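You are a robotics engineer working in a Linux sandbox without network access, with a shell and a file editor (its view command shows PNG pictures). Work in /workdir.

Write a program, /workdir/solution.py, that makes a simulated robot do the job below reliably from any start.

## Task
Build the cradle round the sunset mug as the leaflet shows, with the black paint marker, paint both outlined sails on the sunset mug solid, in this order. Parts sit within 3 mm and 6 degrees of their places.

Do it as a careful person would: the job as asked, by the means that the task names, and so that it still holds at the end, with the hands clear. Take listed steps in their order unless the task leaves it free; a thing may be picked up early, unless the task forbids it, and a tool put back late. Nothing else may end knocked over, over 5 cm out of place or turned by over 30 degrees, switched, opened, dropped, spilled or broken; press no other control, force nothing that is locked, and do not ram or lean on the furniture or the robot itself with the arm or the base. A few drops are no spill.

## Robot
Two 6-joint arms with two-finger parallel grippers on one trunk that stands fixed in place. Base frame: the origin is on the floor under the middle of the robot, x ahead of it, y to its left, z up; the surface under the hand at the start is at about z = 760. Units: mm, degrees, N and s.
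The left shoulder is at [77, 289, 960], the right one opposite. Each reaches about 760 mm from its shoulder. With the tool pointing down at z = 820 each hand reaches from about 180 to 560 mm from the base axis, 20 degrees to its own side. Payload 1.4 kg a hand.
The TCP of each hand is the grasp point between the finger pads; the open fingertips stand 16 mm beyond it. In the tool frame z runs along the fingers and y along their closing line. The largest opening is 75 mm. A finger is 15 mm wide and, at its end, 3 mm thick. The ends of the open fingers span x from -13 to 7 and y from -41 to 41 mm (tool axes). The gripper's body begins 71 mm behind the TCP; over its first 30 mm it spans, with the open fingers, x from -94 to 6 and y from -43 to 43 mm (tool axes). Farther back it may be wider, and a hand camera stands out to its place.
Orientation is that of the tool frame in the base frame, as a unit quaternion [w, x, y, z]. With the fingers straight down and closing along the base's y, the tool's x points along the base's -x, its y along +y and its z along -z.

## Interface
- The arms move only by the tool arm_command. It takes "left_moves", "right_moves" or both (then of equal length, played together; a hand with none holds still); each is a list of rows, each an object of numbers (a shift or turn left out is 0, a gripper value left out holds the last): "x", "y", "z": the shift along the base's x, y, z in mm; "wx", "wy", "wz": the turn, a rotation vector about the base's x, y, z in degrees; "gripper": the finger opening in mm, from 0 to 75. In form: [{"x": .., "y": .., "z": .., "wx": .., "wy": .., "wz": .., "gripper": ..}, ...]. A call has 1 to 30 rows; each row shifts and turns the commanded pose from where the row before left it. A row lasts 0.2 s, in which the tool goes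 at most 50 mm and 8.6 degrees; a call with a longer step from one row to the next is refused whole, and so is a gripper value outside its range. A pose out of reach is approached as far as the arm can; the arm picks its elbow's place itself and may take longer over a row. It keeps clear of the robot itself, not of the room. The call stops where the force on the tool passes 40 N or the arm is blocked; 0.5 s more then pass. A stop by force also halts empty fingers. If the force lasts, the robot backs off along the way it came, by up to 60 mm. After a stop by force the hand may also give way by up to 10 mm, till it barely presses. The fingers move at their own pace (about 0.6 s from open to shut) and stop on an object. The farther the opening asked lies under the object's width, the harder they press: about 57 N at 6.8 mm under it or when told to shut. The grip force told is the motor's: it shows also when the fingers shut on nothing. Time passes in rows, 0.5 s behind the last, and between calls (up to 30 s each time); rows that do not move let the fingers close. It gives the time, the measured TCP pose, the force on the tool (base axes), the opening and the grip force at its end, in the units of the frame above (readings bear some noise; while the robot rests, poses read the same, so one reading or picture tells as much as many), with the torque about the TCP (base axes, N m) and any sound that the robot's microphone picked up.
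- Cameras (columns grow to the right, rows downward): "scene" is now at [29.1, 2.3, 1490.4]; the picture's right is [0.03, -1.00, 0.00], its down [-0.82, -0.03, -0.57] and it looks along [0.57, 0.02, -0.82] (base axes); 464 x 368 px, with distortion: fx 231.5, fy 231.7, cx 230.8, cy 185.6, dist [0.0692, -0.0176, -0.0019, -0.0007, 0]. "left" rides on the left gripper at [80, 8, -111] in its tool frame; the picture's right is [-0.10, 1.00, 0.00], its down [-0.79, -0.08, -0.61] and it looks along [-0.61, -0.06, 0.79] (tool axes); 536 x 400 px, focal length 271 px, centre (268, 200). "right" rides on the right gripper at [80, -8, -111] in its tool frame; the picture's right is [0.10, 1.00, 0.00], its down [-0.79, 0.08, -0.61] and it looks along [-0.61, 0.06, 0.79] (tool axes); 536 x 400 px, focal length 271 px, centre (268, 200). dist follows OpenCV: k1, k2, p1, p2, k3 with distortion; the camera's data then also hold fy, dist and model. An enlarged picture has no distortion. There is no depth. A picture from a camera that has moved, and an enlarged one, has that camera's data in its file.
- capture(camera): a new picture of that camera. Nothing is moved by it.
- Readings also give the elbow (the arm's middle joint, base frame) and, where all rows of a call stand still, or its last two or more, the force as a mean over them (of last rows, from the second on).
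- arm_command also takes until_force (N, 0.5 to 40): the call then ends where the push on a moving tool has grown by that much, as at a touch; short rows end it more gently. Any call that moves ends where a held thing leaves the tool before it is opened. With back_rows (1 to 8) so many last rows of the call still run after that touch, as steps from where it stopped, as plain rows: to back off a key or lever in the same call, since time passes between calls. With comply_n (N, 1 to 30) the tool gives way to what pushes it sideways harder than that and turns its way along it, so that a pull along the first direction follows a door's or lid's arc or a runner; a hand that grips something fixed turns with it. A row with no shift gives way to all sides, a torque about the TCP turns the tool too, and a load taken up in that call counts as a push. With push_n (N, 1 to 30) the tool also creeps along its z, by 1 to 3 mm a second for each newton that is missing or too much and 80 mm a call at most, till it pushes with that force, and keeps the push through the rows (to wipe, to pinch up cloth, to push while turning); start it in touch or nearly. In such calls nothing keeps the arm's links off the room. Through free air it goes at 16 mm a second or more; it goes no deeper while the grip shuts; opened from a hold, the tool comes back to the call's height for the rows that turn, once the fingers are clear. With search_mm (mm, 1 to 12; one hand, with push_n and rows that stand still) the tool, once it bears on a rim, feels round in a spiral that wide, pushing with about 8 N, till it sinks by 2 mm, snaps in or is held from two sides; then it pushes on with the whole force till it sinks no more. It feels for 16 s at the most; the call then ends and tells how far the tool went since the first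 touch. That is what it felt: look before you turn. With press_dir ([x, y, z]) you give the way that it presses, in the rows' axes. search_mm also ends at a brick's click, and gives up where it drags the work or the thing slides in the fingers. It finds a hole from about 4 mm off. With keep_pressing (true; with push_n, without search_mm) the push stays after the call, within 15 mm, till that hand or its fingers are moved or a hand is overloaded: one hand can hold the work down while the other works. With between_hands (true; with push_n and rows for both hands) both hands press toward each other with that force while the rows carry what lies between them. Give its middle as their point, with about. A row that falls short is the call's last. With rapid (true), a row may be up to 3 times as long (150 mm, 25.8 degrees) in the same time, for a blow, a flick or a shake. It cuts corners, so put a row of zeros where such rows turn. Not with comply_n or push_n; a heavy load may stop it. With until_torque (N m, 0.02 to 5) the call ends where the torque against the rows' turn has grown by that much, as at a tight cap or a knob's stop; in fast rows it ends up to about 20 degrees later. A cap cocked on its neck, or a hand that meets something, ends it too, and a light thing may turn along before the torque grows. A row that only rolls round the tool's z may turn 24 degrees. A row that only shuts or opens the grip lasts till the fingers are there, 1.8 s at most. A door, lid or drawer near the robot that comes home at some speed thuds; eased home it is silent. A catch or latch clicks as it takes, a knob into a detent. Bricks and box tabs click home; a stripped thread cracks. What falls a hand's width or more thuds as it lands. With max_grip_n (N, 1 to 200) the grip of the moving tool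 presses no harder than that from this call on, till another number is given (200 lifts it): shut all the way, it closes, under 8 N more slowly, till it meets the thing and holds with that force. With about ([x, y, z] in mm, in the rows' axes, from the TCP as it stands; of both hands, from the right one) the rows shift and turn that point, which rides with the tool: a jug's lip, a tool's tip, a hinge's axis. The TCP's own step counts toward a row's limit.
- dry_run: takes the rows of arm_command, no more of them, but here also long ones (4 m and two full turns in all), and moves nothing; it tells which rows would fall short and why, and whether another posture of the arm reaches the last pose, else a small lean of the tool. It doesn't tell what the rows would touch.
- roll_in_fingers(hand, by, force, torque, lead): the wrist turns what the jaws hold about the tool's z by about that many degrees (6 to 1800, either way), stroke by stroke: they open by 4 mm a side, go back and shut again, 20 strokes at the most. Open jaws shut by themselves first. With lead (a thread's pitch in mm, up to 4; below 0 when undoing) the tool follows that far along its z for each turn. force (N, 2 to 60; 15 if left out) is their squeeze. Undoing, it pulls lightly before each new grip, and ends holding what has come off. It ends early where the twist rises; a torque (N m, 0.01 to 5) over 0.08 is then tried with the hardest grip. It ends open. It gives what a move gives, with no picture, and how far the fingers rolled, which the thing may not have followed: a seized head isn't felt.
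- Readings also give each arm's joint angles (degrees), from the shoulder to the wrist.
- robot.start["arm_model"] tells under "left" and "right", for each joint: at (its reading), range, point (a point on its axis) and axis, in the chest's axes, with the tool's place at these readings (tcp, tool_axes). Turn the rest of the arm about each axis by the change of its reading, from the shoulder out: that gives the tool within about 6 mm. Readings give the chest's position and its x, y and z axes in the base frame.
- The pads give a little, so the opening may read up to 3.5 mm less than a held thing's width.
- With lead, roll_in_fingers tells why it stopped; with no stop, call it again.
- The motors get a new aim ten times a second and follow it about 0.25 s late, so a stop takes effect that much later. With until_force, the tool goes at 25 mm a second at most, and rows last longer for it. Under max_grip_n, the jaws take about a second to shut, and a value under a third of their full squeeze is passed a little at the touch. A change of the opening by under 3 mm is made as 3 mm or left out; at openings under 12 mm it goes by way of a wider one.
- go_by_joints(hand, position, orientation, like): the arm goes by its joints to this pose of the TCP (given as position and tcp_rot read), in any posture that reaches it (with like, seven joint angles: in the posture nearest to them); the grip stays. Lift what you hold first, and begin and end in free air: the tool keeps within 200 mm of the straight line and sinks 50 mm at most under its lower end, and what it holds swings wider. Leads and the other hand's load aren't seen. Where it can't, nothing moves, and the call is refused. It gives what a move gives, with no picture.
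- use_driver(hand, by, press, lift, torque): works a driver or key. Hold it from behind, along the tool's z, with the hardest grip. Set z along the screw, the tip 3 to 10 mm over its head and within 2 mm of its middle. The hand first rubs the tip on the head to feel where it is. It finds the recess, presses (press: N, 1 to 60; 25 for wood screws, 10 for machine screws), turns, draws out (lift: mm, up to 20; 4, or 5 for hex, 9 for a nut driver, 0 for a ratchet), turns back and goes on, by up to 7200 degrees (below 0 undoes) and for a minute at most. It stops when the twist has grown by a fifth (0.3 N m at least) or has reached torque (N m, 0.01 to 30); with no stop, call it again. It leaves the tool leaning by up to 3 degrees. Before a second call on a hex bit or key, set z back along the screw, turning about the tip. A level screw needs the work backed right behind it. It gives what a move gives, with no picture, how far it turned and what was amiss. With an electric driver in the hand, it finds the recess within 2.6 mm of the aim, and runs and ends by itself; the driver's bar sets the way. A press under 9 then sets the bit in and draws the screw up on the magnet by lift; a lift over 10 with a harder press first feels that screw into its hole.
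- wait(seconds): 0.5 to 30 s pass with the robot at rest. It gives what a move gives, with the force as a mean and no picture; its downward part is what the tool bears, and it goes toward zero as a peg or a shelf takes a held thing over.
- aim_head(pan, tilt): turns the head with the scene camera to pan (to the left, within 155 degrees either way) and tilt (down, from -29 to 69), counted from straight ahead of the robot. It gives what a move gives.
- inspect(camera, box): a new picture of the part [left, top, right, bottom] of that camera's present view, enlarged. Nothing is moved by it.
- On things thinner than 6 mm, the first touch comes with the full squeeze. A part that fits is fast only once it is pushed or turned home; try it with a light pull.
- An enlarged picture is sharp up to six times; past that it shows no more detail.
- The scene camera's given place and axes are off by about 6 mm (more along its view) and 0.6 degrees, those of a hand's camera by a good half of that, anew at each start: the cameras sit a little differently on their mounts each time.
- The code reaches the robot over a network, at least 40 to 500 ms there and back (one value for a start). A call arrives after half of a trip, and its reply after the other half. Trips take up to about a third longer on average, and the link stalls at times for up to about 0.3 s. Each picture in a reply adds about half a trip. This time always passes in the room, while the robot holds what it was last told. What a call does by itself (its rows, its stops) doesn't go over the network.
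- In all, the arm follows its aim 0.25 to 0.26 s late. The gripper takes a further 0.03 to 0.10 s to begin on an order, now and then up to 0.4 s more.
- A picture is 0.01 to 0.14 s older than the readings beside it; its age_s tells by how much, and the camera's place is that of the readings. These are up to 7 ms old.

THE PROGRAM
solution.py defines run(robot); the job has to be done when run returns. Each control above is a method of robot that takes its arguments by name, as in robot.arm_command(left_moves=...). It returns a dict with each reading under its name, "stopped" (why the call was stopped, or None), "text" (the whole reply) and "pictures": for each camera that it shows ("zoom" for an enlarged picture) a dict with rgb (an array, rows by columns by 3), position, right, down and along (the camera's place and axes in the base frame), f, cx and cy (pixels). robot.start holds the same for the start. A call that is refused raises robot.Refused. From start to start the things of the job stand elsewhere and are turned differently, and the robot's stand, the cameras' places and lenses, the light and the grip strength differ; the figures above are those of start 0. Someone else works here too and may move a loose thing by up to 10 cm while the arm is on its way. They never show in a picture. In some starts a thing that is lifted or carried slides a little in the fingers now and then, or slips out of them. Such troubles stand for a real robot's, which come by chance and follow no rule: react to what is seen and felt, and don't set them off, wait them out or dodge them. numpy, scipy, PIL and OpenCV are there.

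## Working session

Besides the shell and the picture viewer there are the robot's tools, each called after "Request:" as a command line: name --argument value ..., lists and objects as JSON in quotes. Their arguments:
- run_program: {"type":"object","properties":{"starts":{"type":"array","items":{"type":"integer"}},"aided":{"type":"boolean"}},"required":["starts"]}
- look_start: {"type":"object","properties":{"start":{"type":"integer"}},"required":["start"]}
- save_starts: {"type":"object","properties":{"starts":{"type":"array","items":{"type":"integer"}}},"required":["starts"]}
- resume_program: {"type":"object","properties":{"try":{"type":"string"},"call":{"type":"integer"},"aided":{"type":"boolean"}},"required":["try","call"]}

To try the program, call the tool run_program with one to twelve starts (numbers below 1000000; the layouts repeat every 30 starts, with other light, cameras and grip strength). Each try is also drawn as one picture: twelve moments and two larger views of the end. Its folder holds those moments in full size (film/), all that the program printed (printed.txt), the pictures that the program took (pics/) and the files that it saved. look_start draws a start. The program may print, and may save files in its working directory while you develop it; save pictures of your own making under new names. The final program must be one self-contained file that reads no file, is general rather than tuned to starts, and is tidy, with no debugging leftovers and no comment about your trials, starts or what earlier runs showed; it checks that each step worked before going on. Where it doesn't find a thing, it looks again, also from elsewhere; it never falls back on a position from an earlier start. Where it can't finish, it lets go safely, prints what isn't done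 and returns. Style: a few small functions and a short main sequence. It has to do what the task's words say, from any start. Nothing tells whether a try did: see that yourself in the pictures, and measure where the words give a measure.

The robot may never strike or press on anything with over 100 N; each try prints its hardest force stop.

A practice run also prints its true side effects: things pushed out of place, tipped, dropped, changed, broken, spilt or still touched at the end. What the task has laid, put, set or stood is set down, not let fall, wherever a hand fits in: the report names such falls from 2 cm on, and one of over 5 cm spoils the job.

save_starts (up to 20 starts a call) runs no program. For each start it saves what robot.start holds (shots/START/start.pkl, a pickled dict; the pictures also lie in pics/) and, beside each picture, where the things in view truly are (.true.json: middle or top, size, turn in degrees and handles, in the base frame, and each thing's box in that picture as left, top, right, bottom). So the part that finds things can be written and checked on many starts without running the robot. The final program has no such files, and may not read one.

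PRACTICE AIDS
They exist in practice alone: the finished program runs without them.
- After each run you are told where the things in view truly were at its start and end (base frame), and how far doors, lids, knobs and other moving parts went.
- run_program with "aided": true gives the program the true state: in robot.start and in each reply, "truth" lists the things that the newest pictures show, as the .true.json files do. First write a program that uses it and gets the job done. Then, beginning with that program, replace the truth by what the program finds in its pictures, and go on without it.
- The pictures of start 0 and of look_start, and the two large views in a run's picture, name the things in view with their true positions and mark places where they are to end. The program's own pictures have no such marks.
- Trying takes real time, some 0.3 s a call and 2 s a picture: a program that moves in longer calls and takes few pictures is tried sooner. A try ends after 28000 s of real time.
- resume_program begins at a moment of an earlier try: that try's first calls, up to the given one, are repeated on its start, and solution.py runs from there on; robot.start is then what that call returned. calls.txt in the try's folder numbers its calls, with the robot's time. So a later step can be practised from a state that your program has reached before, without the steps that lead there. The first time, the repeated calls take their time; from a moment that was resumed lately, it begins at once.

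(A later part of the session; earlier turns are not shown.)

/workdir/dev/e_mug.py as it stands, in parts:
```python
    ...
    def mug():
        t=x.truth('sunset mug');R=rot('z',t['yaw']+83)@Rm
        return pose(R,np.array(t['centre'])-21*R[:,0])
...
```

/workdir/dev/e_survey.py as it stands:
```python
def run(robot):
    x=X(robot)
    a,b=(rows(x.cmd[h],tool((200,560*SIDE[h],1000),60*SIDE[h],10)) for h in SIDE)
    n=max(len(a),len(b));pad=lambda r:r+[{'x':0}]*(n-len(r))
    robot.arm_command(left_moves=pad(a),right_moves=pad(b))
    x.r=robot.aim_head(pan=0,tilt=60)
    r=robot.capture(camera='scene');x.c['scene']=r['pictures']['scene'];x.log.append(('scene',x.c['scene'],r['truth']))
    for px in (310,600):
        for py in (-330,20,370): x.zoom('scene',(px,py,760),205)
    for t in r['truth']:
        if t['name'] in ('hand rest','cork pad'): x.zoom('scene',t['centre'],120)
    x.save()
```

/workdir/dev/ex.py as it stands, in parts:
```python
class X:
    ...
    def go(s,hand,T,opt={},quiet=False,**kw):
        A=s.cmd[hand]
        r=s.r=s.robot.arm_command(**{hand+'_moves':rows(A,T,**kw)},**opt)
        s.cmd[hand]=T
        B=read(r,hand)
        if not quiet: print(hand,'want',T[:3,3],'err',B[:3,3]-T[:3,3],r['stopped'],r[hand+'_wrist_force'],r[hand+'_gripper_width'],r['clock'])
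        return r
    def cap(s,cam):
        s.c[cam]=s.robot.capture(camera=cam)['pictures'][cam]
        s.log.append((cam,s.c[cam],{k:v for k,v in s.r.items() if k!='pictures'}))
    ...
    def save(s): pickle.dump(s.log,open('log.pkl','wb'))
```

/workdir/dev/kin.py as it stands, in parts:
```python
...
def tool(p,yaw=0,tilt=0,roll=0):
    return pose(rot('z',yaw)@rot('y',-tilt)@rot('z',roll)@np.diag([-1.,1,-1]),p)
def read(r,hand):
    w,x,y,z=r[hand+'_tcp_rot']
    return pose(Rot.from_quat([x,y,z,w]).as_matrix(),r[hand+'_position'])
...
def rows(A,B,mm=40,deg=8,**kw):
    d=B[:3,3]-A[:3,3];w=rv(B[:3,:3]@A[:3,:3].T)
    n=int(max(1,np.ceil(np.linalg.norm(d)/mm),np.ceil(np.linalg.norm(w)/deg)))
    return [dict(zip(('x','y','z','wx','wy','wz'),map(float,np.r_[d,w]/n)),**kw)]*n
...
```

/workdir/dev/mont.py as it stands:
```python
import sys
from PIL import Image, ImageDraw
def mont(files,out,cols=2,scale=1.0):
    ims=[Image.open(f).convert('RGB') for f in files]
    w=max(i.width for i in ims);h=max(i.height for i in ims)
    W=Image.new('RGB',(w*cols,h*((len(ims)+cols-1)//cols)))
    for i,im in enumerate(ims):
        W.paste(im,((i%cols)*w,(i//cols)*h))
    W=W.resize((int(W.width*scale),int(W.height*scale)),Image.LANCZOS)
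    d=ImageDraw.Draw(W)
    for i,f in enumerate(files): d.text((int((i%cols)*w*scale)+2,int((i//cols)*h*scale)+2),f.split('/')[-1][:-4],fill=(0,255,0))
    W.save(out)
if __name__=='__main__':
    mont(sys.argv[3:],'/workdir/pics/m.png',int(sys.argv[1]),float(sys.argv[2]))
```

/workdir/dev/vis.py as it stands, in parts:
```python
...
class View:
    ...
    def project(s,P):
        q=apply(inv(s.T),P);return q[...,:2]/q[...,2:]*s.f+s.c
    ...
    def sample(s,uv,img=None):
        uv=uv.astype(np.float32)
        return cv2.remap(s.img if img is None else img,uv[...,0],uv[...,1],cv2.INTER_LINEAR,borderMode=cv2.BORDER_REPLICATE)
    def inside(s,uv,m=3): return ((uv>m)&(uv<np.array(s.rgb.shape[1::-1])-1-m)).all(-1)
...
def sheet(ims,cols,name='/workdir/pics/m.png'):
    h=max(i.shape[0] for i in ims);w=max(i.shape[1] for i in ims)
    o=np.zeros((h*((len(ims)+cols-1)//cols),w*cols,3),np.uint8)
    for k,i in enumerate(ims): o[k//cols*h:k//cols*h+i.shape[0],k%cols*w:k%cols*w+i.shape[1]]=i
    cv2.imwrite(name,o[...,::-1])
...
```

Request:
run_program --starts '[0]' --aided true

```text
start 0: the program ran to its end; ended at 129 s after 92 calls; force stops 0; side effects: none; picture: runs/017_start0/film.png
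truly, at the start (base frame, mm): vee block middle [410.0, 102.0, 792.0], turned -88.0 degrees; vee block middle [462.0, 103.0, 792.0], turned -88.0 degrees; stop peg middle [438.0, 25.0, 802.0], turned -88.0 degrees; stop peg middle [439.0, -19.0, 802.0], turned -88.0 degrees; stop peg middle [440.0, -63.0, 802.0], turned -88.0 degrees; hand rest middle [393.0, 14.0, 803.0], turned -161.0 degrees; cork pad middle [368.0, 264.0, 772.0], turned -18.0 degrees; sunset mug middle [590.0, -165.0, 792.0], turned -83.0 degrees; black paint marker middle [454.0, -217.0, 766.0], turned 144.0 degrees; small ware board middle [436.0, 85.0, 770.0], turned -88.0 degrees; wheel head middle [615.0, 150.0, 816.0], turned to -0.0 degrees (shut 0.0, open 360.0); banding wheel middle [615.0, 150.0, 780.0], turned -90.0 degrees; cradle base middle [575.0, -355.0, 771.0], turned -90.0 degrees
truly, at the end (base frame, mm): vee block middle [410.0, 102.0, 792.0], turned -88.0 degrees; vee block middle [462.0, 103.0, 792.0], turned -88.0 degrees; stop peg middle [438.0, 25.0, 802.0], turned -88.0 degrees; stop peg middle [439.0, -19.0, 802.0], turned -88.0 degrees; stop peg middle [440.0, -63.0, 802.0], turned -88.0 degrees; hand rest middle [393.0, 14.0, 803.0], turned -161.0 degrees; cork pad middle [368.0, 264.0, 772.0], turned -18.0 degrees; sunset mug middle [539.0, -148.0, 792.0], turned -57.0 degrees; black paint marker middle [454.0, -217.0, 766.0], turned 146.0 degrees; nib of the black marker middle [490.0, -163.0, 766.0], slid to -0.0 (shut 0.0, open 3.0); small ware board middle [436.0, 85.0, 770.0], turned -88.0 degrees; cradle base middle [575.0, -355.0, 771.0], turned -90.0 degrees; wheel head middle [615.0, 150.0, 816.0], turned to -0.0 degrees (shut 0.0, open 360.0);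 banding wheel middle [615.0, 150.0, 780.0], turned -90.0 degrees; brush water jar middle [755.0, 15.0, 808.0], turned -90.0 degrees; stirring stick middle [782.0, -220.0, 761.0], turned -84.0 degrees
truly, parts that move: wheel head turns from 0 (shut) to 360 (open) degrees: -0 at the start, -0 to -0 on the way, -0 at the end; nib of the black marker slides from 0 (shut) to 3 (open) mm: -0 at the start, -0 to -0 on the way, -0 at the end

   TRUTH sunset mug [590.0, -165.0, 792.0] -83.0 90
to [532. -95. 842.] [ 1.2  3.5 -0.1] [ 0.7 -0.1  0.2]  24.4
to [ 562. -108.  793.] [-0.3  0.1  2.2] [1.7 0.7 1.4] [ 0.1 -0.3 -0.2]  24.4
to [ 571. -112.  778.] [-3.3  3.3  3.1] [-0.2  0.2  0.4]  24.2
grip 13.2 0.2 None
to [ 571. -112.  778.] [-1.  -0.7  0.2] [-0.3  0.3  0.1]  13.4
grip 7.9 56.7 None
to [ 571. -113.  824.] [-0.3 -0.2 -5.7] [-0.5  0.4  0.1]  7.9
   TRUTH sunset mug [595.0, -161.0, 829.0] -77.0 91
to [ 571. -111.  853.] [-1.9  1.4 -4.5] [-0.4  0.8  0.2]  7.9
   TRUTH sunset mug [593.0, -156.0, 829.0] -77.0 89
   TRUTH sunset mug [593.0, -156.0, 828.0] -77.0 88
to [ 511. -113.  814.] [-1.8 -2.  -3.5] [-0.   0.6 -0. ]  7.9
to [ 511. -113.  779.] [-4.   0.5  0.5] [ 0.2  1.1 -0.2]  7.7
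grip 21.6 0.1 None
to [481. -99. 828.] [ 2.3  0.7 -2. ] [-0.1  0.1 -0.3]  21.8
   TRUTH sunset mug [533.0, -162.0, 792.0] -77.0 90
to [484. -84. 844.] [ 0.9 -0.8 -1. ] [-0.1 -0.1 -0.1]  24.9
to [ 508. -102.  794.] [-1.  -1.3 -0.7] [ 0.2  0.5 -0.5] [0.2 0.2 0.2]  24.9
to [ 516. -108.  777.] [-3.1  3.2  3.8] [0.4 0.2 0.4]  24.9
grip 12.8 0.0 None
to [ 515. -108.  779.] [-0.3 -1.5  0.5] [ 0.   0.1 -0.1]  12.8
grip 7.7 57.6 None
to [ 515. -110.  824.] [-0.6 -2.3 -2.5] [-0.5  0.3  0.1]  8.1
   TRUTH sunset mug [539.0, -161.0, 827.0] -69.0 91
to [ 515. -108.  854.] [-2.7  1.1 -0.8] [-0.1  0.5  0. ]  8.1
   TRUTH sunset mug [537.0, -153.0, 826.0] -69.0 88
   TRUTH sunset mug [537.0, -153.0, 826.0] -69.0 88
to [ 515. -110.  814.] [-1.9  0.4  0.6] [0.6 0.3 0.4]  8.1
to [ 515. -110.  779.] [-2.5  2.7  3.1] [0.7 0.  0. ]  7.7
grip 21.8 0.0 None
to [491. -91. 830.] [1.1 2.3 0.6] [ 0.2 -0.1  0.3]  21.8
   TRUTH sunset mug [537.0, -155.0, 792.0] -71.0 90
to [ 474. -103.  851.] [-2.   0.7  0.3] [ 0.1 -0.   0.1]  24.9
to [ 494. -111.  798.] [-1.2  0.1  2.1] [0.6 0.7 0.1] [-0.  0. -0.]  24.9
to [ 501. -114.  780.] [-3.2  0.6 -0.5] [-0.1  0.6  0.3]  24.9
grip 12.8 0.2 None
to [ 502. -114.  778.] [-0.4 -0.2 -0.5] [ 0.1  0.1 -0.2]  12.8
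grip 8.6 56.9 None
to [ 501. -117.  822.] [ 0.1 -2.7 -3.9] [-0.4  0.5  0. ]  8.4
   TRUTH sunset mug [544.0, -151.0, 827.0] -57.0 89
to [ 500. -114.  849.] [-1.9  0.7 -1.8] [-0.3  0.6  0.1]  8.4
   TRUTH sunset mug [541.0, -144.0, 829.0] -57.0 83
   TRUTH sunset mug [541.0, -144.0, 828.0] -57.0 83
to [ 501. -117.  812.] [-0.3  0.1 -0.9] [ 0.3  0.4 -0. ]  8.4
to [ 501. -117.  777.] [-4.2 -0.1  3.2] [-0.1  1.1 -0.2]  8.4
grip 22.4 0.0 None
to [ 480. -107.  833.] [ 0.5 -0.  -0.5] [ 0.2  0.2 -0. ]  22.4
```

```bash
cd /workdir
ls runs/017_start0/pics/*.png | xargs -n1 basename | tr '\n' ' '; python3 dev/mont.py 4 0.7 $(ls runs/017_start0/pics/*.png | grep -v scene| sed -n '9,16p')
```

```text
000_left.png 000_right.png 000_scene.png 002_right.png 004_right.png 005_right.png 007_scene.png 008_zoom.png 013_right.png 015_right.png 020_right.png 021_zoom.png 023_right.png 024_scene.png 025_zoom.png 027_right.png 028_scene.png 029_zoom.png 032_right.png 033_scene.png 034_zoom.png 040_scene.png 041_zoom.png 045_right.png 048_right.png 052_right.png 053_zoom.png 056_right.png 057_scene.png 058_zoom.png 060_right.png 061_scene.png 062_zoom.png 065_right.png 066_scene.png 067_zoom.png 073_scene.png 074_zoom.png 079_right.png 081_right.png 086_right.png 087_zoom.png 089_right.png 090_scene.png 091_zoom.png 093_right.png 094_scene.png 095_zoom.png 098_right.png 099_scene.png 100_zoom.png 
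```

View /workdir/pics/m.png

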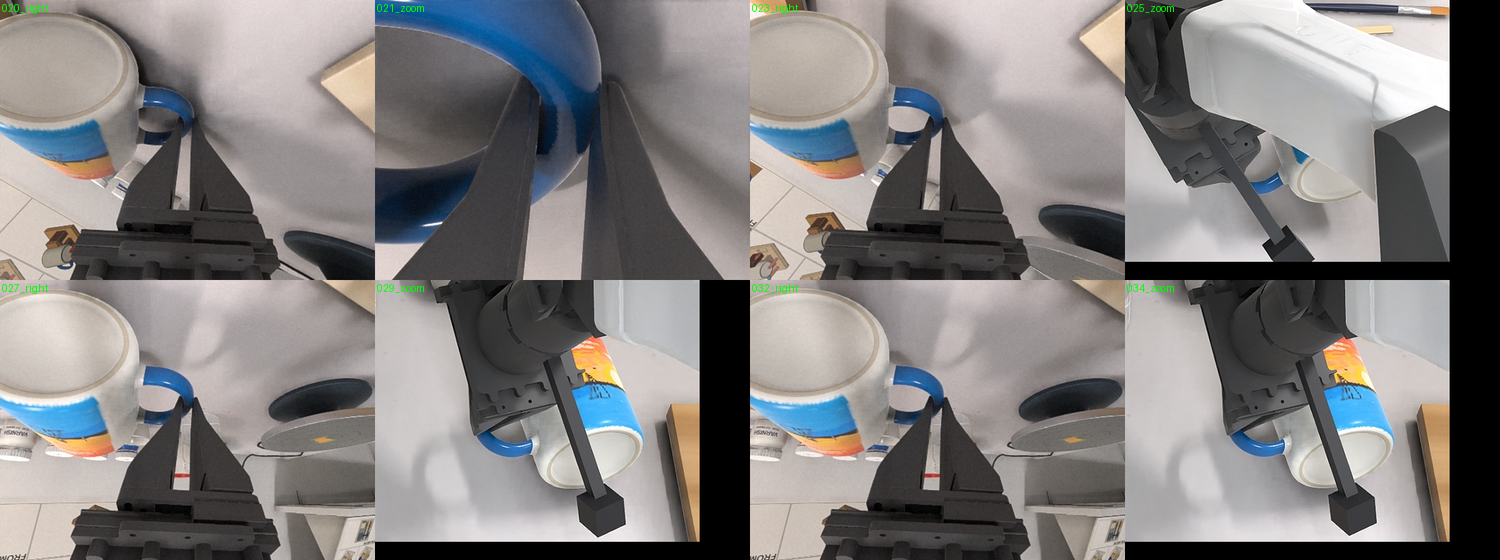

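```bash
cd /workdir/dev; cat kin.py ex.py e_survey.py > ../solution.py
```

```text
(no output)
```

Request:
run_program --starts '[0,1,2,3,4,5,6,7,9,20,23,29]' --aided true

```text
start 0: the program ran to its end; ended at 8 s after 11 calls; force stops 0; side effects: none; picture: runs/018_start0/film.png
truly, at the start (base frame, mm): vee block middle [410.0, 102.0, 792.0], turned -88.0 degrees; vee block middle [462.0, 103.0, 792.0], turned -88.0 degrees; stop peg middle [438.0, 25.0, 802.0], turned -88.0 degrees; stop peg middle [439.0, -19.0, 802.0], turned -88.0 degrees; stop peg middle [440.0, -63.0, 802.0], turned -88.0 degrees; hand rest middle [393.0, 14.0, 803.0], turned -161.0 degrees; cork pad middle [368.0, 264.0, 772.0], turned -18.0 degrees; sunset mug middle [590.0, -165.0, 792.0], turned -83.0 degrees; black paint marker middle [454.0, -217.0, 766.0], turned 144.0 degrees; small ware board middle [436.0, 85.0, 770.0], turned -88.0 degrees; wheel head middle [615.0, 150.0, 816.0], turned to -0.0 degrees (shut 0.0, open 360.0); banding wheel middle [615.0, 150.0, 780.0], turned -90.0 degrees; cradle base middle [575.0, -355.0, 771.0], turned -90.0 degrees
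truly, at the end (base frame, mm): vee block middle [410.0, 102.0, 792.0], turned -88.0 degrees; vee block middle [462.0, 103.0, 792.0], turned -88.0 degrees; stop peg middle [438.0, 25.0, 802.0], turned -88.0 degrees; stop peg middle [439.0, -19.0, 802.0], turned -88.0 degrees; stop peg middle [440.0, -63.0, 802.0], turned -88.0 degrees; hand rest middle [393.0, 14.0, 803.0], turned -161.0 degrees; cork pad middle [368.0, 264.0, 772.0], turned -18.0 degrees; sunset mug middle [590.0, -165.0, 792.0], turned -83.0 degrees; black paint marker middle [454.0, -217.0, 766.0], turned 144.0 degrees; cap of the black marker middle [482.0, -535.0, 766.0], turned -64.0 degrees; test tile middle [480.0, -690.0, 763.0], turned -82.0 degrees; hair dryer middle [553.0, 405.0, 789.0], turned -152.0 degrees
truly, parts that move: wheel head turns from 0 (shut) to 360 (open) degrees: -0 at the start, -0 to -0 on the way, -0 at the end

start 1: the program ran to its end; ended at 6 s after 11 calls; force stops 0; side effects: none; picture: runs/018_start1/film.png
truly, at the start (base frame, mm): vee block middle [471.0, 106.0, 792.0], turned -91.0 degrees; vee block middle [523.0, 106.0, 792.0], turned -91.0 degrees; stop peg middle [496.0, 28.0, 802.0], turned -91.0 degrees; stop peg middle [496.0, -16.0, 802.0], turned -91.0 degrees; stop peg middle [496.0, -60.0, 802.0], turned -91.0 degrees; hand rest middle [429.0, 163.0, 793.0], turned 14.0 degrees; cork pad middle [574.0, 219.0, 773.0], turned -15.0 degrees; sunset mug middle [640.0, -165.0, 792.0], turned -83.0 degrees; black paint marker middle [527.0, -244.0, 766.0], turned 139.0 degrees; hair dryer middle [603.0, 405.0, 789.0], turned -152.0 degrees; cradle base middle [625.0, -355.0, 771.0], turned -90.0 degrees;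 small ware board middle [497.0, 88.0, 770.0], turned -91.0 degrees; hair dryer switch middle [648.0, 396.0, 805.0], slid to -0.0 (shut 0.0, open 16.0)
truly, at the end (base frame, mm): vee block middle [471.0, 106.0, 792.0], turned -91.0 degrees; vee block middle [523.0, 106.0, 792.0], turned -91.0 degrees; stop peg middle [496.0, 28.0, 802.0], turned -91.0 degrees; stop peg middle [496.0, -16.0, 802.0], turned -91.0 degrees; stop peg middle [496.0, -60.0, 802.0], turned -91.0 degrees; hand rest middle [429.0, 163.0, 793.0], turned 14.0 degrees; cork pad middle [574.0, 219.0, 773.0], turned -15.0 degrees; sunset mug middle [640.0, -165.0, 792.0], turned -83.0 degrees; black paint marker middle [527.0, -244.0, 766.0], turned 139.0 degrees; cap of the black marker middle [528.0, -563.0, 766.0], turned -69.0 degrees; test tile middle [530.0, -690.0, 763.0], turned -82.0 degrees
truly, parts that move: hair dryer switch slides from 0 (shut) to 16 (open) mm: -0 at the start, -0 to -0 on the way, -0 at the end

start 2: the program ran to its end; ended at 7 s after 11 calls; force stops 0; side effects: none; picture: runs/018_start2/film.png
truly, at the start (base frame, mm): vee block middle [468.0, 191.0, 792.0], turned -92.0 degrees; vee block middle [520.0, 189.0, 792.0], turned -92.0 degrees; stop peg middle [492.0, 112.0, 802.0], turned -92.0 degrees; stop peg middle [490.0, 68.0, 802.0], turned -92.0 degrees; stop peg middle [489.0, 24.0, 802.0], turned -92.0 degrees; hand rest middle [496.0, 267.0, 803.0], turned -92.0 degrees; cork pad middle [568.0, 87.0, 773.0], turned -28.0 degrees; sunset mug middle [640.0, -65.0, 792.0], turned -83.0 degrees; black paint marker middle [504.0, -156.0, 766.0], turned 165.0 degrees; hair dryer middle [603.0, 505.0, 789.0], turned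 -152.0 degrees; cradle base middle [625.0, -255.0, 771.0], turned -90.0 degrees; small ware board middle [493.0, 172.0, 770.0], turned -92.0 degrees
truly, at the end (base frame, mm): vee block middle [468.0, 191.0, 792.0], turned -92.0 degrees; vee block middle [520.0, 189.0, 792.0], turned -92.0 degrees; stop peg middle [492.0, 112.0, 802.0], turned -92.0 degrees; stop peg middle [490.0, 68.0, 802.0], turned -92.0 degrees; stop peg middle [489.0, 24.0, 802.0], turned -92.0 degrees; hand rest middle [496.0, 267.0, 803.0], turned -92.0 degrees; cork pad middle [568.0, 87.0, 773.0], turned -28.0 degrees; sunset mug middle [640.0, -65.0, 792.0], turned -83.0 degrees; black paint marker middle [504.0, -156.0, 766.0], turned 165.0 degrees; test tile middle [530.0, -590.0, 763.0], turned -82.0 degrees; sponge middle [510.0, -750.0, 776.0]; hair dryer middle [603.0, 505.0, 789.0], turned -152.0 degrees

start 3: the program ran to its end; ended at 7 s after 11 calls; force stops 0; side effects: none; picture: runs/018_start3/film.png
truly, at the start (base frame, mm): vee block middle [419.0, 188.0, 792.0], turned -90.0 degrees; vee block middle [471.0, 188.0, 792.0], turned -90.0 degrees; stop peg middle [445.0, 110.0, 802.0], turned -90.0 degrees; stop peg middle [445.0, 66.0, 802.0], turned -90.0 degrees; stop peg middle [445.0, 22.0, 802.0], turned -90.0 degrees; hand rest middle [518.0, 319.0, 796.0], turned 158.0 degrees; cork pad middle [385.0, 376.0, 771.0], turned 96.0 degrees; sunset mug middle [590.0, -65.0, 792.0], turned -83.0 degrees; black paint marker middle [420.0, -164.0, 766.0], turned 157.0 degrees; small ware board middle [445.0, 170.0, 770.0], turned -90.0 degrees; wheel head middle [615.0, 250.0, 816.0], turned to 0.2 degrees (shut 0.0, open 360.0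); banding wheel middle [615.0, 250.0, 780.0], turned -90.0 degrees; cradle base middle [575.0, -255.0, 771.0], turned -90.0 degrees; hair dryer switch middle [598.0, 496.0, 805.0], slid to -0.0 (shut 0.0, open 16.0); hair dryer middle [553.0, 505.0, 789.0], turned -152.0 degrees
truly, at the end (base frame, mm): vee block middle [419.0, 188.0, 792.0], turned -90.0 degrees; vee block middle [471.0, 188.0, 792.0], turned -90.0 degrees; stop peg middle [445.0, 110.0, 802.0], turned -90.0 degrees; stop peg middle [445.0, 66.0, 802.0], turned -90.0 degrees; stop peg middle [445.0, 22.0, 802.0], turned -90.0 degrees; hand rest middle [518.0, 319.0, 796.0], turned 158.0 degrees; cork pad middle [385.0, 376.0, 771.0], turned 96.0 degrees; sunset mug middle [590.0, -65.0, 792.0], turned -83.0 degrees; black paint marker middle [420.0, -164.0, 766.0], turned 157.0 degrees; test tile middle [480.0, -590.0, 763.0], turned -82.0 degrees; sponge middle [460.0, -750.0, 776.0]; hair dryer middle [553.0, 505.0, 789.0], turned -152.0 degrees; cap of the black marker middle [515.0, -469.0, 766.0], turned -52.0 degrees; hair dryer switch middle [598.0, 496.0, 805.0], slid to -0.0 (shut 0.0, open 16.0)
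truly, parts that move: wheel head turns from 0 (shut) to 360 (open) degrees: 0.2 at the start, 0.2 to 0.2 on the way, 0.2 at the end; hair dryer switch slides from 0 (shut) to 16 (open) mm: -0 at the start, -0 to -0 on the way, -0 at the end

start 4: the program ran to its end; ended at 6 s after 11 calls; force stops 0; side effects: none; picture: runs/018_start4/film.png
truly, at the start (base frame, mm): vee block middle [469.0, 188.0, 792.0], turned -90.0 degrees; vee block middle [521.0, 188.0, 792.0], turned -90.0 degrees; stop peg middle [495.0, 110.0, 802.0], turned -90.0 degrees; stop peg middle [495.0, 66.0, 802.0], turned -90.0 degrees; stop peg middle [495.0, 22.0, 802.0], turned -90.0 degrees; hand rest middle [428.0, 378.0, 793.0], turned -167.0 degrees; cork pad middle [569.0, 99.0, 773.0], turned 4.0 degrees; sunset mug middle [640.0, -65.0, 792.0], turned -83.0 degrees; black paint marker middle [497.0, -99.0, 766.0], turned 164.0 degrees; small ware board middle [495.0, 170.0, 770.0], turned -90.0 degrees; cradle base middle [625.0, -255.0, 771.0], turned -90.0 degrees; wheel head middle [665.0, 250.0, 816.0], turned to -0.0 degrees (shut 0.0, open 360.0); banding wheel middle [665.0, 250.0, 780.0], turned -90.0 degrees
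truly, at the end (base frame, mm): vee block middle [469.0, 188.0, 792.0], turned -90.0 degrees; vee block middle [521.0, 188.0, 792.0], turned -90.0 degrees; stop peg middle [495.0, 110.0, 802.0], turned -90.0 degrees; stop peg middle [495.0, 66.0, 802.0], turned -90.0 degrees; stop peg middle [495.0, 22.0, 802.0], turned -90.0 degrees; hand rest middle [428.0, 378.0, 793.0], turned -167.0 degrees; cork pad middle [569.0, 99.0, 773.0], turned 4.0 degrees; sunset mug middle [640.0, -65.0, 792.0], turned -83.0 degrees; black paint marker middle [497.0, -99.0, 766.0], turned 164.0 degrees; test tile middle [530.0, -590.0, 763.0], turned -82.0 degrees; sponge middle [510.0, -750.0, 776.0]; hair dryer middle [603.0, 505.0, 789.0], turned -152.0 degrees
truly, parts that move: wheel head turns from 0 (shut) to 360 (open) degrees: -0 at the start, -0 to -0 on the way, -0 at the end

start 5: the program ran to its end; ended at 11 s after 11 calls; force stops 0; side effects: none; picture: runs/018_start5/film.png
truly, at the start (base frame, mm): vee block middle [505.0, 255.0, 792.0], turned -95.0 degrees; vee block middle [557.0, 250.0, 792.0], turned -95.0 degrees; stop peg middle [524.0, 175.0, 802.0], turned -95.0 degrees; stop peg middle [521.0, 131.0, 802.0], turned -95.0 degrees; stop peg middle [517.0, 87.0, 802.0], turned -95.0 degrees; hand rest middle [623.0, 153.0, 772.0], turned -153.0 degrees; cork pad middle [493.0, 427.0, 772.0], turned 86.0 degrees; sunset mug middle [690.0, -15.0, 792.0], turned -83.0 degrees; black paint marker middle [568.0, -133.0, 766.0], turned 146.0 degrees; small ware board middle [530.0, 235.0, 770.0], turned -95.0 degrees
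truly, at the end (base frame, mm): vee block middle [505.0, 255.0, 792.0], turned -95.0 degrees; vee block middle [557.0, 250.0, 792.0], turned -95.0 degrees; stop peg middle [524.0, 175.0, 802.0], turned -95.0 degrees; stop peg middle [521.0, 131.0, 802.0], turned -95.0 degrees; stop peg middle [517.0, 87.0, 802.0], turned -95.0 degrees; hand rest middle [623.0, 153.0, 772.0], turned -153.0 degrees; cork pad middle [493.0, 427.0, 772.0], turned 86.0 degrees; sunset mug middle [690.0, -15.0, 792.0], turned -83.0 degrees; black paint marker middle [568.0, -133.0, 766.0], turned 146.0 degrees; sponge middle [560.0, -700.0, 776.0]; test tile middle [580.0, -540.0, 763.0], turned -82.0 degrees

start 6: the program ran to its end; ended at 10 s after 11 calls; force stops 0; side effects: none; picture: runs/018_start6/film.png
truly, at the start (base frame, mm): vee block middle [407.0, 104.0, 792.0], turned -85.0 degrees; vee block middle [459.0, 108.0, 792.0], turned -85.0 degrees; stop peg middle [439.0, 28.0, 802.0], turned -85.0 degrees; stop peg middle [443.0, -16.0, 802.0], turned -85.0 degrees; stop peg middle [447.0, -60.0, 802.0], turned -85.0 degrees; hand rest middle [427.0, 182.0, 803.0], turned -85.0 degrees; cork pad middle [389.0, 289.0, 773.0], turned 100.0 degrees; sunset mug middle [590.0, -165.0, 792.0], turned -83.0 degrees; black paint marker middle [416.0, -216.0, 766.0], turned 153.0 degrees; hair dryer middle [553.0, 405.0, 789.0], turned -152.0 degrees; small ware board middle [434.0, 88.0, 770.0], turned -85.0 degrees; hair dryer switch middle [598.0, 396.0, 805.0], slid to -0.0 (shut 0.0, open 16.0); cradle base middle [575.0, -355.0, 771.0], turned -90.0 degrees
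truly, at the end (base frame, mm): vee block middle [407.0, 104.0, 792.0], turned -85.0 degrees; vee block middle [459.0, 108.0, 792.0], turned -85.0 degrees; stop peg middle [439.0, 28.0, 802.0], turned -85.0 degrees; stop peg middle [443.0, -16.0, 802.0], turned -85.0 degrees; stop peg middle [447.0, -60.0, 802.0], turned -85.0 degrees; hand rest middle [427.0, 182.0, 803.0], turned -85.0 degrees; cork pad middle [389.0, 289.0, 773.0], turned 100.0 degrees; sunset mug middle [590.0, -165.0, 792.0], turned -83.0 degrees; black paint marker middle [416.0, -216.0, 766.0], turned 153.0 degrees; cap of the black marker middle [490.0, -527.0, 766.0], turned -56.0 degrees; test tile middle [480.0, -690.0, 763.0], turned -82.0 degrees; hair dryer middle [553.0, 405.0, 789.0], turned -152.0 degrees
truly, parts that move: hair dryer switch slides from 0 (shut) to 16 (open) mm: -0 at the start, -0 to -0 on the way, -0 at the end

start 7: the program ran to its end; ended at 9 s after 11 calls; force stops 0; side effects: none; picture: runs/018_start7/film.png
truly, at the start (base frame, mm): vee block middle [476.0, 230.0, 792.0], turned -87.0 degrees; vee block middle [528.0, 233.0, 792.0], turned -87.0 degrees; stop peg middle [506.0, 154.0, 802.0], turned -87.0 degrees; stop peg middle [508.0, 110.0, 802.0], turned -87.0 degrees; stop peg middle [511.0, 66.0, 802.0], turned -87.0 degrees; hand rest middle [426.0, 386.0, 799.0], turned -92.0 degrees; cork pad middle [509.0, 418.0, 773.0], turned -95.0 degrees; sunset mug middle [640.0, -15.0, 792.0], turned -83.0 degrees; black paint marker middle [476.0, -72.0, 766.0], turned 151.0 degrees; small ware board middle [503.0, 213.0, 770.0], turned -87.0 degrees; wheel head middle [665.0, 300.0, 816.0], turned to -0.0 degrees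 (shut 0.0, open 360.0)
truly, at the end (base frame, mm): vee block middle [476.0, 230.0, 792.0], turned -87.0 degrees; vee block middle [528.0, 233.0, 792.0], turned -87.0 degrees; stop peg middle [506.0, 154.0, 802.0], turned -87.0 degrees; stop peg middle [508.0, 110.0, 802.0], turned -87.0 degrees; stop peg middle [511.0, 66.0, 802.0], turned -87.0 degrees; hand rest middle [426.0, 386.0, 799.0], turned -92.0 degrees; cork pad middle [509.0, 418.0, 773.0], turned -95.0 degrees; sunset mug middle [640.0, -15.0, 792.0], turned -83.0 degrees; black paint marker middle [476.0, -72.0, 766.0], turned 151.0 degrees; sponge middle [510.0, -700.0, 776.0]; test tile middle [530.0, -540.0, 763.0], turned -82.0 degrees
truly, parts that move: wheel head turns from 0 (shut) to 360 (open) degrees: -0 at the start, -0 to -0 on the way, -0 at the end

start 9: the program ran to its end; ended at 5 s after 11 calls; force stops 0; side effects: none; picture: runs/018_start9/film.png
truly, at the start (base frame, mm): vee block middle [426.0, 159.0, 792.0], turned -89.0 degrees; vee block middle [478.0, 160.0, 792.0], turned -89.0 degrees; stop peg middle [454.0, 82.0, 802.0], turned -89.0 degrees; stop peg middle [454.0, 38.0, 802.0], turned -89.0 degrees; stop peg middle [455.0, -6.0, 802.0], turned -89.0 degrees; hand rest middle [374.0, 249.0, 793.0], turned 29.0 degrees; cork pad middle [449.0, 295.0, 781.0], turned -89.0 degrees; sunset mug middle [590.0, -115.0, 792.0], turned -83.0 degrees; black paint marker middle [434.0, -165.0, 766.0], turned 164.0 degrees; hair dryer middle [553.0, 455.0, 789.0], turned -152.0 degrees; cradle base middle [575.0, -305.0, 771.0], turned -90.0 degrees; small ware board middle [452.0, 142.0, 770.0], turned -89.0 degrees; hair dryer switch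 middle [598.0, 446.0, 805.0], slid to -0.0 (shut 0.0, open 16.0)
truly, at the end (base frame, mm): vee block middle [426.0, 159.0, 792.0], turned -89.0 degrees; vee block middle [478.0, 160.0, 792.0], turned -89.0 degrees; stop peg middle [454.0, 82.0, 802.0], turned -89.0 degrees; stop peg middle [454.0, 38.0, 802.0], turned -89.0 degrees; stop peg middle [455.0, -6.0, 802.0], turned -89.0 degrees; hand rest middle [374.0, 249.0, 793.0], turned 29.0 degrees; cork pad middle [449.0, 295.0, 781.0], turned -89.0 degrees; sunset mug middle [590.0, -115.0, 792.0], turned -83.0 degrees; black paint marker middle [434.0, -165.0, 766.0], turned 164.0 degrees; test tile middle [480.0, -640.0, 763.0], turned -82.0 degrees; hair dryer middle [553.0, 455.0, 789.0], turned -152.0 degrees; sponge middle [460.0, -800.0, 776.0]; cap of the black marker middle [567.0, -456.0, 766.0], turned -44.0 degrees
truly, parts that move: hair dryer switch slides from 0 (shut) to 16 (open) mm: -0 at the start, -0 to -0 on the way, -0 at the end

start 20: the program ran to its end; ended at 9 s after 11 calls; force stops 0; side effects: none; picture: runs/018_start20/film.png
truly, at the start (base frame, mm): vee block middle [481.0, 34.0, 792.0], turned -90.0 degrees; vee block middle [533.0, 34.0, 792.0], turned -90.0 degrees; stop peg middle [506.0, -44.0, 802.0], turned -90.0 degrees; stop peg middle [506.0, -88.0, 802.0], turned -90.0 degrees; stop peg middle [506.0, -132.0, 802.0], turned -90.0 degrees; hand rest middle [507.0, 111.0, 803.0], turned -90.0 degrees; cork pad middle [508.0, 169.0, 781.0], turned -90.0 degrees; sunset mug middle [640.0, -215.0, 792.0], turned -83.0 degrees; black paint marker middle [498.0, -262.0, 766.0], turned 142.0 degrees; small ware board middle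 [507.0, 16.0, 770.0], turned -90.0 degrees; hair dryer middle [603.0, 355.0, 789.0], turned -152.0 degrees; hair dryer switch middle [648.0, 346.0, 805.0], slid to -0.0 (shut 0.0, open 16.0); cradle base middle [625.0, -405.0, 771.0], turned -90.0 degrees
truly, at the end (base frame, mm): vee block middle [481.0, 34.0, 792.0], turned -90.0 degrees; vee block middle [533.0, 34.0, 792.0], turned -90.0 degrees; stop peg middle [506.0, -44.0, 802.0], turned -90.0 degrees; stop peg middle [506.0, -88.0, 802.0], turned -90.0 degrees; stop peg middle [506.0, -132.0, 802.0], turned -90.0 degrees; hand rest middle [507.0, 111.0, 803.0], turned -90.0 degrees; cork pad middle [508.0, 169.0, 781.0], turned -90.0 degrees; sunset mug middle [640.0, -215.0, 792.0], turned -83.0 degrees; black paint marker middle [498.0, -262.0, 766.0], turned 142.0 degrees; cap of the black marker middle [513.0, -582.0, 766.0], turned -66.0 degrees
truly, parts that move: hair dryer switch slides from 0 (shut) to 16 (open) mm: -0 at the start, -0 to -0 on the way, -0 at the end

start 23: the program ran to its end; ended at 8 s after 11 calls; force stops 0; side effects: none; picture: runs/018_start23/film.png
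truly, at the start (base frame, mm): vee block middle [418.0, 145.0, 792.0], turned -95.0 degrees; vee block middle [470.0, 141.0, 792.0], turned -95.0 degrees; stop peg middle [437.0, 65.0, 802.0], turned -95.0 degrees; stop peg middle [434.0, 21.0, 802.0], turned -95.0 degrees; stop peg middle [430.0, -22.0, 802.0], turned -95.0 degrees; hand rest middle [533.0, 18.0, 772.0], turned 0.0 degrees; cork pad middle [395.0, 305.0, 772.0], turned -45.0 degrees; sunset mug middle [590.0, -115.0, 792.0], turned -83.0 degrees; black paint marker middle [413.0, -161.0, 766.0], turned 155.0 degrees; small ware board middle [443.0, 125.0, 770.0], turned -95.0 degrees; wheel head middle [615.0, 200.0, 816.0], turned to -0.0 degrees (shut 0.0, open 360.0); banding wheel middle [615.0, 200.0, 780.0], turned -90.0 degrees
truly, at the end (base frame, mm): vee block middle [418.0, 145.0, 792.0], turned -95.0 degrees; vee block middle [470.0, 141.0, 792.0], turned -95.0 degrees; stop peg middle [437.0, 65.0, 802.0], turned -95.0 degrees; stop peg middle [434.0, 21.0, 802.0], turned -95.0 degrees; stop peg middle [430.0, -22.0, 802.0], turned -95.0 degrees; hand rest middle [533.0, 18.0, 772.0], turned 0.0 degrees; cork pad middle [395.0, 305.0, 772.0], turned -45.0 degrees; sunset mug middle [590.0, -115.0, 792.0], turned -83.0 degrees; black paint marker middle [413.0, -161.0, 766.0], turned 155.0 degrees; test tile middle [480.0, -640.0, 763.0], turned -82.0 degrees; cap of the black marker middle [498.0, -469.0, 766.0], turned -54.0 degrees; hair dryer middle [553.0, 455.0, 789.0], turned -152.0 degrees; sponge middle [460.0, -800.0, 776.0]
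truly, parts that move: wheel head turns from 0 (shut) to 360 (open) degrees: -0 at the start, -0 to -0 on the way, -0 at the end

start 29: the program ran to its end; ended at 5 s after 11 calls; force stops 0; side effects: none; picture: runs/018_start29/film.png
truly, at the start (base frame, mm): vee block middle [412.0, 209.0, 792.0], turned -92.0 degrees; vee block middle [464.0, 207.0, 792.0], turned -92.0 degrees; stop peg middle [435.0, 130.0, 802.0], turned -92.0 degrees; stop peg middle [434.0, 86.0, 802.0], turned -92.0 degrees; stop peg middle [433.0, 42.0, 802.0], turned -92.0 degrees; hand rest middle [440.0, 285.0, 803.0], turned -92.0 degrees; cork pad middle [514.0, 104.0, 773.0], turned 174.0 degrees; sunset mug middle [590.0, -65.0, 792.0], turned -83.0 degrees; black paint marker middle [456.0, -162.0, 766.0], turned 137.0 degrees; hair dryer middle [553.0, 505.0, 789.0], turned -152.0 degrees; cradle base middle [575.0, -255.0, 771.0], turned -90.0 degrees; hair dryer switch middle [598.0, 496.0, 805.0], slid to -0.0 (shut 0.0, open 16.0); small ware board middle [437.0, 190.0, 770.0], turned -92.0 degrees; cap of the black marker middle [445.0, -481.0, 766.0], turned -71.0 degrees; wheel head middle [615.0, 250.0, 816.0], turned to -0.0 degrees (shut 0.0, open 360.0)
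truly, at the end (base frame, mm): vee block middle [412.0, 209.0, 792.0], turned -92.0 degrees; vee block middle [464.0, 207.0, 792.0], turned -92.0 degrees; stop peg middle [435.0, 130.0, 802.0], turned -92.0 degrees; stop peg middle [434.0, 86.0, 802.0], turned -92.0 degrees; stop peg middle [433.0, 42.0, 802.0], turned -92.0 degrees; hand rest middle [440.0, 285.0, 803.0], turned -92.0 degrees; cork pad middle [514.0, 104.0, 773.0], turned 174.0 degrees; sunset mug middle [590.0, -65.0, 792.0], turned -83.0 degrees; black paint marker middle [456.0, -162.0, 766.0], turned 137.0 degrees; cap of the black marker middle [445.0, -481.0, 766.0], turned -71.0 degrees; test tile middle [480.0, -590.0, 763.0], turned -82.0 degrees; sponge middle [460.0, -750.0, 776.0]; hair dryer middle [553.0, 505.0, 789.0], turned -152.0 degrees; hair dryer switch middle [598.0, 496.0, 805.0], slid to -0.0 (shut 0.0, open 16.0)
truly, parts that move: hair dryer switch slides from 0 (shut) to 16 (open) mm: -0 at the start, -0 to -0 on the way, -0 at the end; wheel head turns from 0 (shut) to 360 (open) degrees: -0 at the start, -0 to -0 on the way, -0 at the end
```

```bash
cd /workdir; for d in runs/018_*; do echo $d $(stat -c %y $d/pics/000_scene.png | cut -c12-21) $(stat -c %y $d/log.pkl| cut -c12-21) $(stat -c %y $d/film.png| cut -c12-21); done; cd dev; cat > t10.py <<'E'
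exec(open('kin.py').read());exec(open('vis.py').read())
ims=[]
for s in (0,1,3,5,7,20):
    L=pickle.load(open(f'../runs/018_start{s}/log.pkl','rb'))
    y,x=np.meshgrid(np.arange(600,-560,-1.5),np.arange(850,120,-1.5));P=np.dstack([x,y,0*x+760])
    im=np.zeros(P.shape,np.uint8)
    for c,p,r in L[1:]:
        v=View(p);uv=v.project(P);m=v.inside(uv,1);im[m]=v.sample(uv,v.rgb)[m]
        if s==0: print(v.f,v.rgb.shape,v.c,v.T[:3,2])
    ims.append(im)
sheet(ims,2)
E
python3 t10.py
```

```text
runs/018_start0 00:00:00.0 08:50:33.2 00:00:00.0
runs/018_start1 00:00:00.0 08:50:14.5 00:00:00.0
runs/018_start2 00:00:00.0 08:50:50.3 00:00:00.0
runs/018_start20 00:00:00.0 08:50:32.4 00:00:00.0
runs/018_start23 00:00:00.0 08:50:15.9 00:00:00.0
runs/018_start29 00:00:00.0 08:50:48.8 00:00:00.0
runs/018_start3 00:00:00.0 08:50:13.6 00:00:00.0
runs/018_start4 00:00:00.0 08:50:47.1 00:00:00.0
runs/018_start5 00:00:00.0 08:50:35.6 00:00:00.0
runs/018_start6 00:00:00.0 08:50:16.5 00:00:00.0
runs/018_start7 00:00:00.0 08:50:51.2 00:00:00.0
runs/018_start9 00:00:00.0 08:50:30.2 00:00:00.0
902.1 (374, 464, 3) [-143.9   56. ] [ 0.5  -0.   -0.87]
878.1 (374, 464, 3) [255.4  59.2] [ 0.5  -0.   -0.87]
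903.8 (374, 464, 3) [656.4  55.7] [ 0.5  -0.   -0.87]
1066.7 (374, 464, 3) [-142.6  344.3] [ 0.5  -0.   -0.87]
1036.3 (374, 464, 3) [257.4 340. ] [ 0.5  -0.   -0.87]
1074.9 (374, 464, 3) [660.5 345.3] [ 0.5  -0.   -0.87]
1494.7 (374, 464, 3) [262.7 148.8] [ 0.5  -0.   -0.87]
1571.0 (374, 464, 3) [753.3  76. ] [ 0.5  -0.   -0.87]
```

View /workdir/pics/m.png

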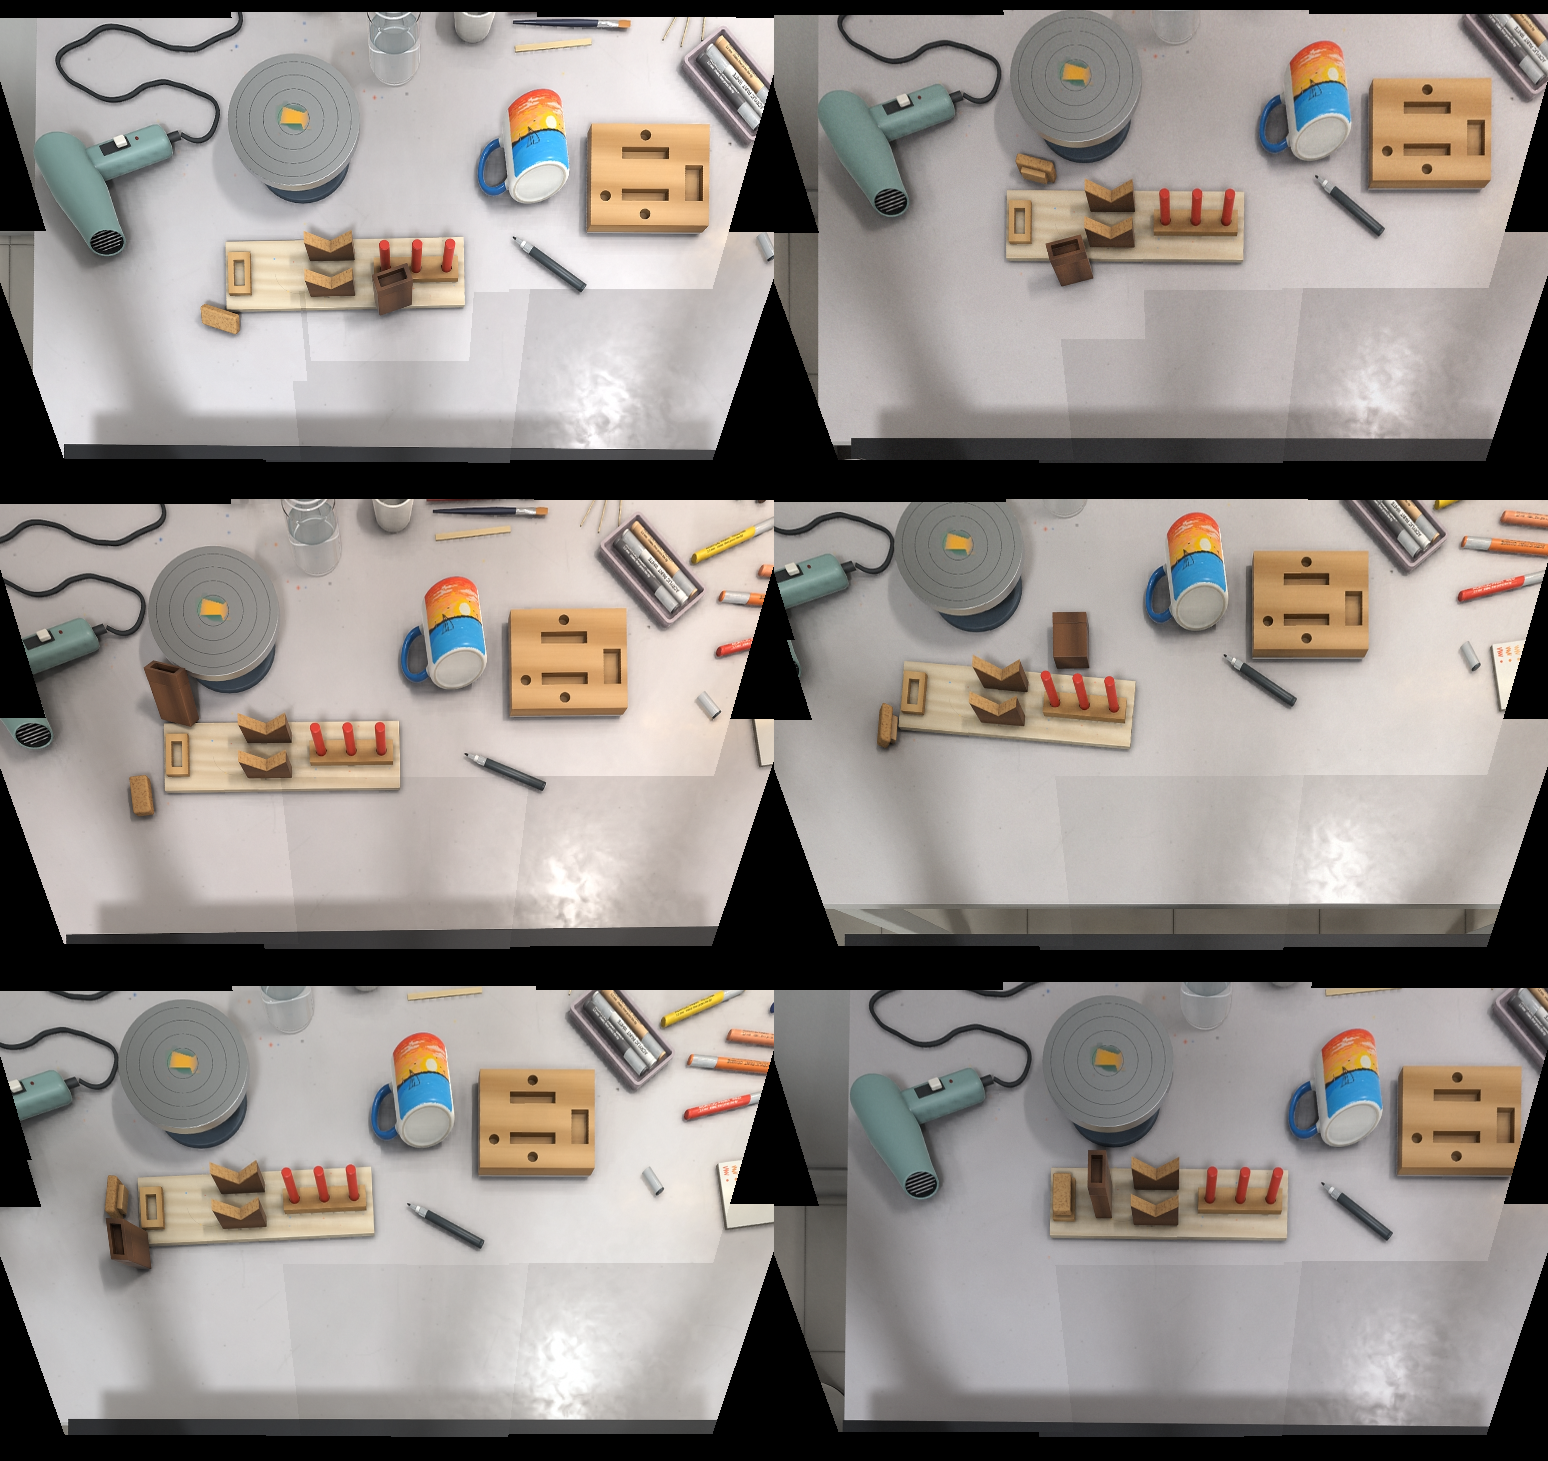

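```bash
cd /workdir; ls runs/017_start0/film; python3 - <<'E'
import pickle
r=pickle.load(open('shots/0/start.pkl','rb'));print([k for k in r]);print({k:v for k,v in r['arm_model'].items() if k not in('left','right')})
E
python3 dev/mont.py 1 0.8 runs/017_start0/film.png
```

```text
00_0s.png
01_6s.png
02_23s.png
03_38s.png
04_44s.png
05_59s.png
06_67s.png
07_84s.png
08_93s.png
09_104s.png
10_120s.png
11_129s.png
['stopped', 'text', 'clock', 'left_position', 'left_tcp_rot', 'left_wrist_force', 'left_wrist_torque', 'left_gripper_width', 'left_grip_force', 'left_joint angles', 'left_elbow', 'right_position', 'right_tcp_rot', 'right_wrist_force', 'right_wrist_torque', 'right_gripper_width', 'right_grip_force', 'right_joint angles', 'right_elbow', 'chest position', 'chest axes', 'head pan, tilt', 'pictures', 'arm_model']
{}
```

View /workdir/pics/m.png

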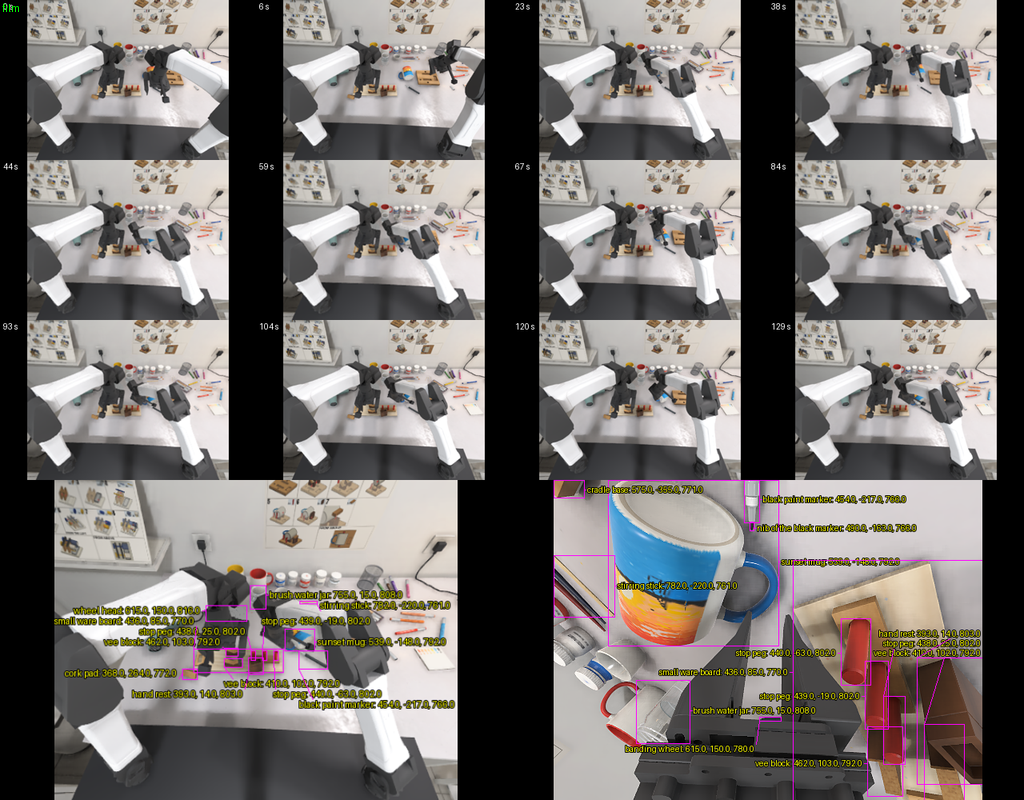

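```bash
cd /workdir/dev; cat > e1.py <<'E'
def run(robot):
    x=X(robot);h='right'
    x.go('left',tool((200,560,1000),60,10),quiet=True)
    x.go(h,tool((330,-50,900),50,0),quiet=True)
    for yaw,tilt,z in ((0,0,790),(0,30,790),(50,0,790),(50,45,830),(150,0,790)):
        for px in (300,270,240,210,180):
            t=robot.dry_run(right_moves=rows(x.cmd[h],tool((px,-50,z),yaw,tilt),1000,90))
            print(yaw,tilt,z,px,t['text'][:110].replace('\n',' '))
    x.go(h,tool((330,-50,830),140,35),quiet=True);x.cap(h)
    x.go(h,tool((330,-50,930),140,35),quiet=True);x.cap(h)
    x.save()
E
cat kin.py ex.py e1.py > ../solution.py
```

```text
(no output)
```

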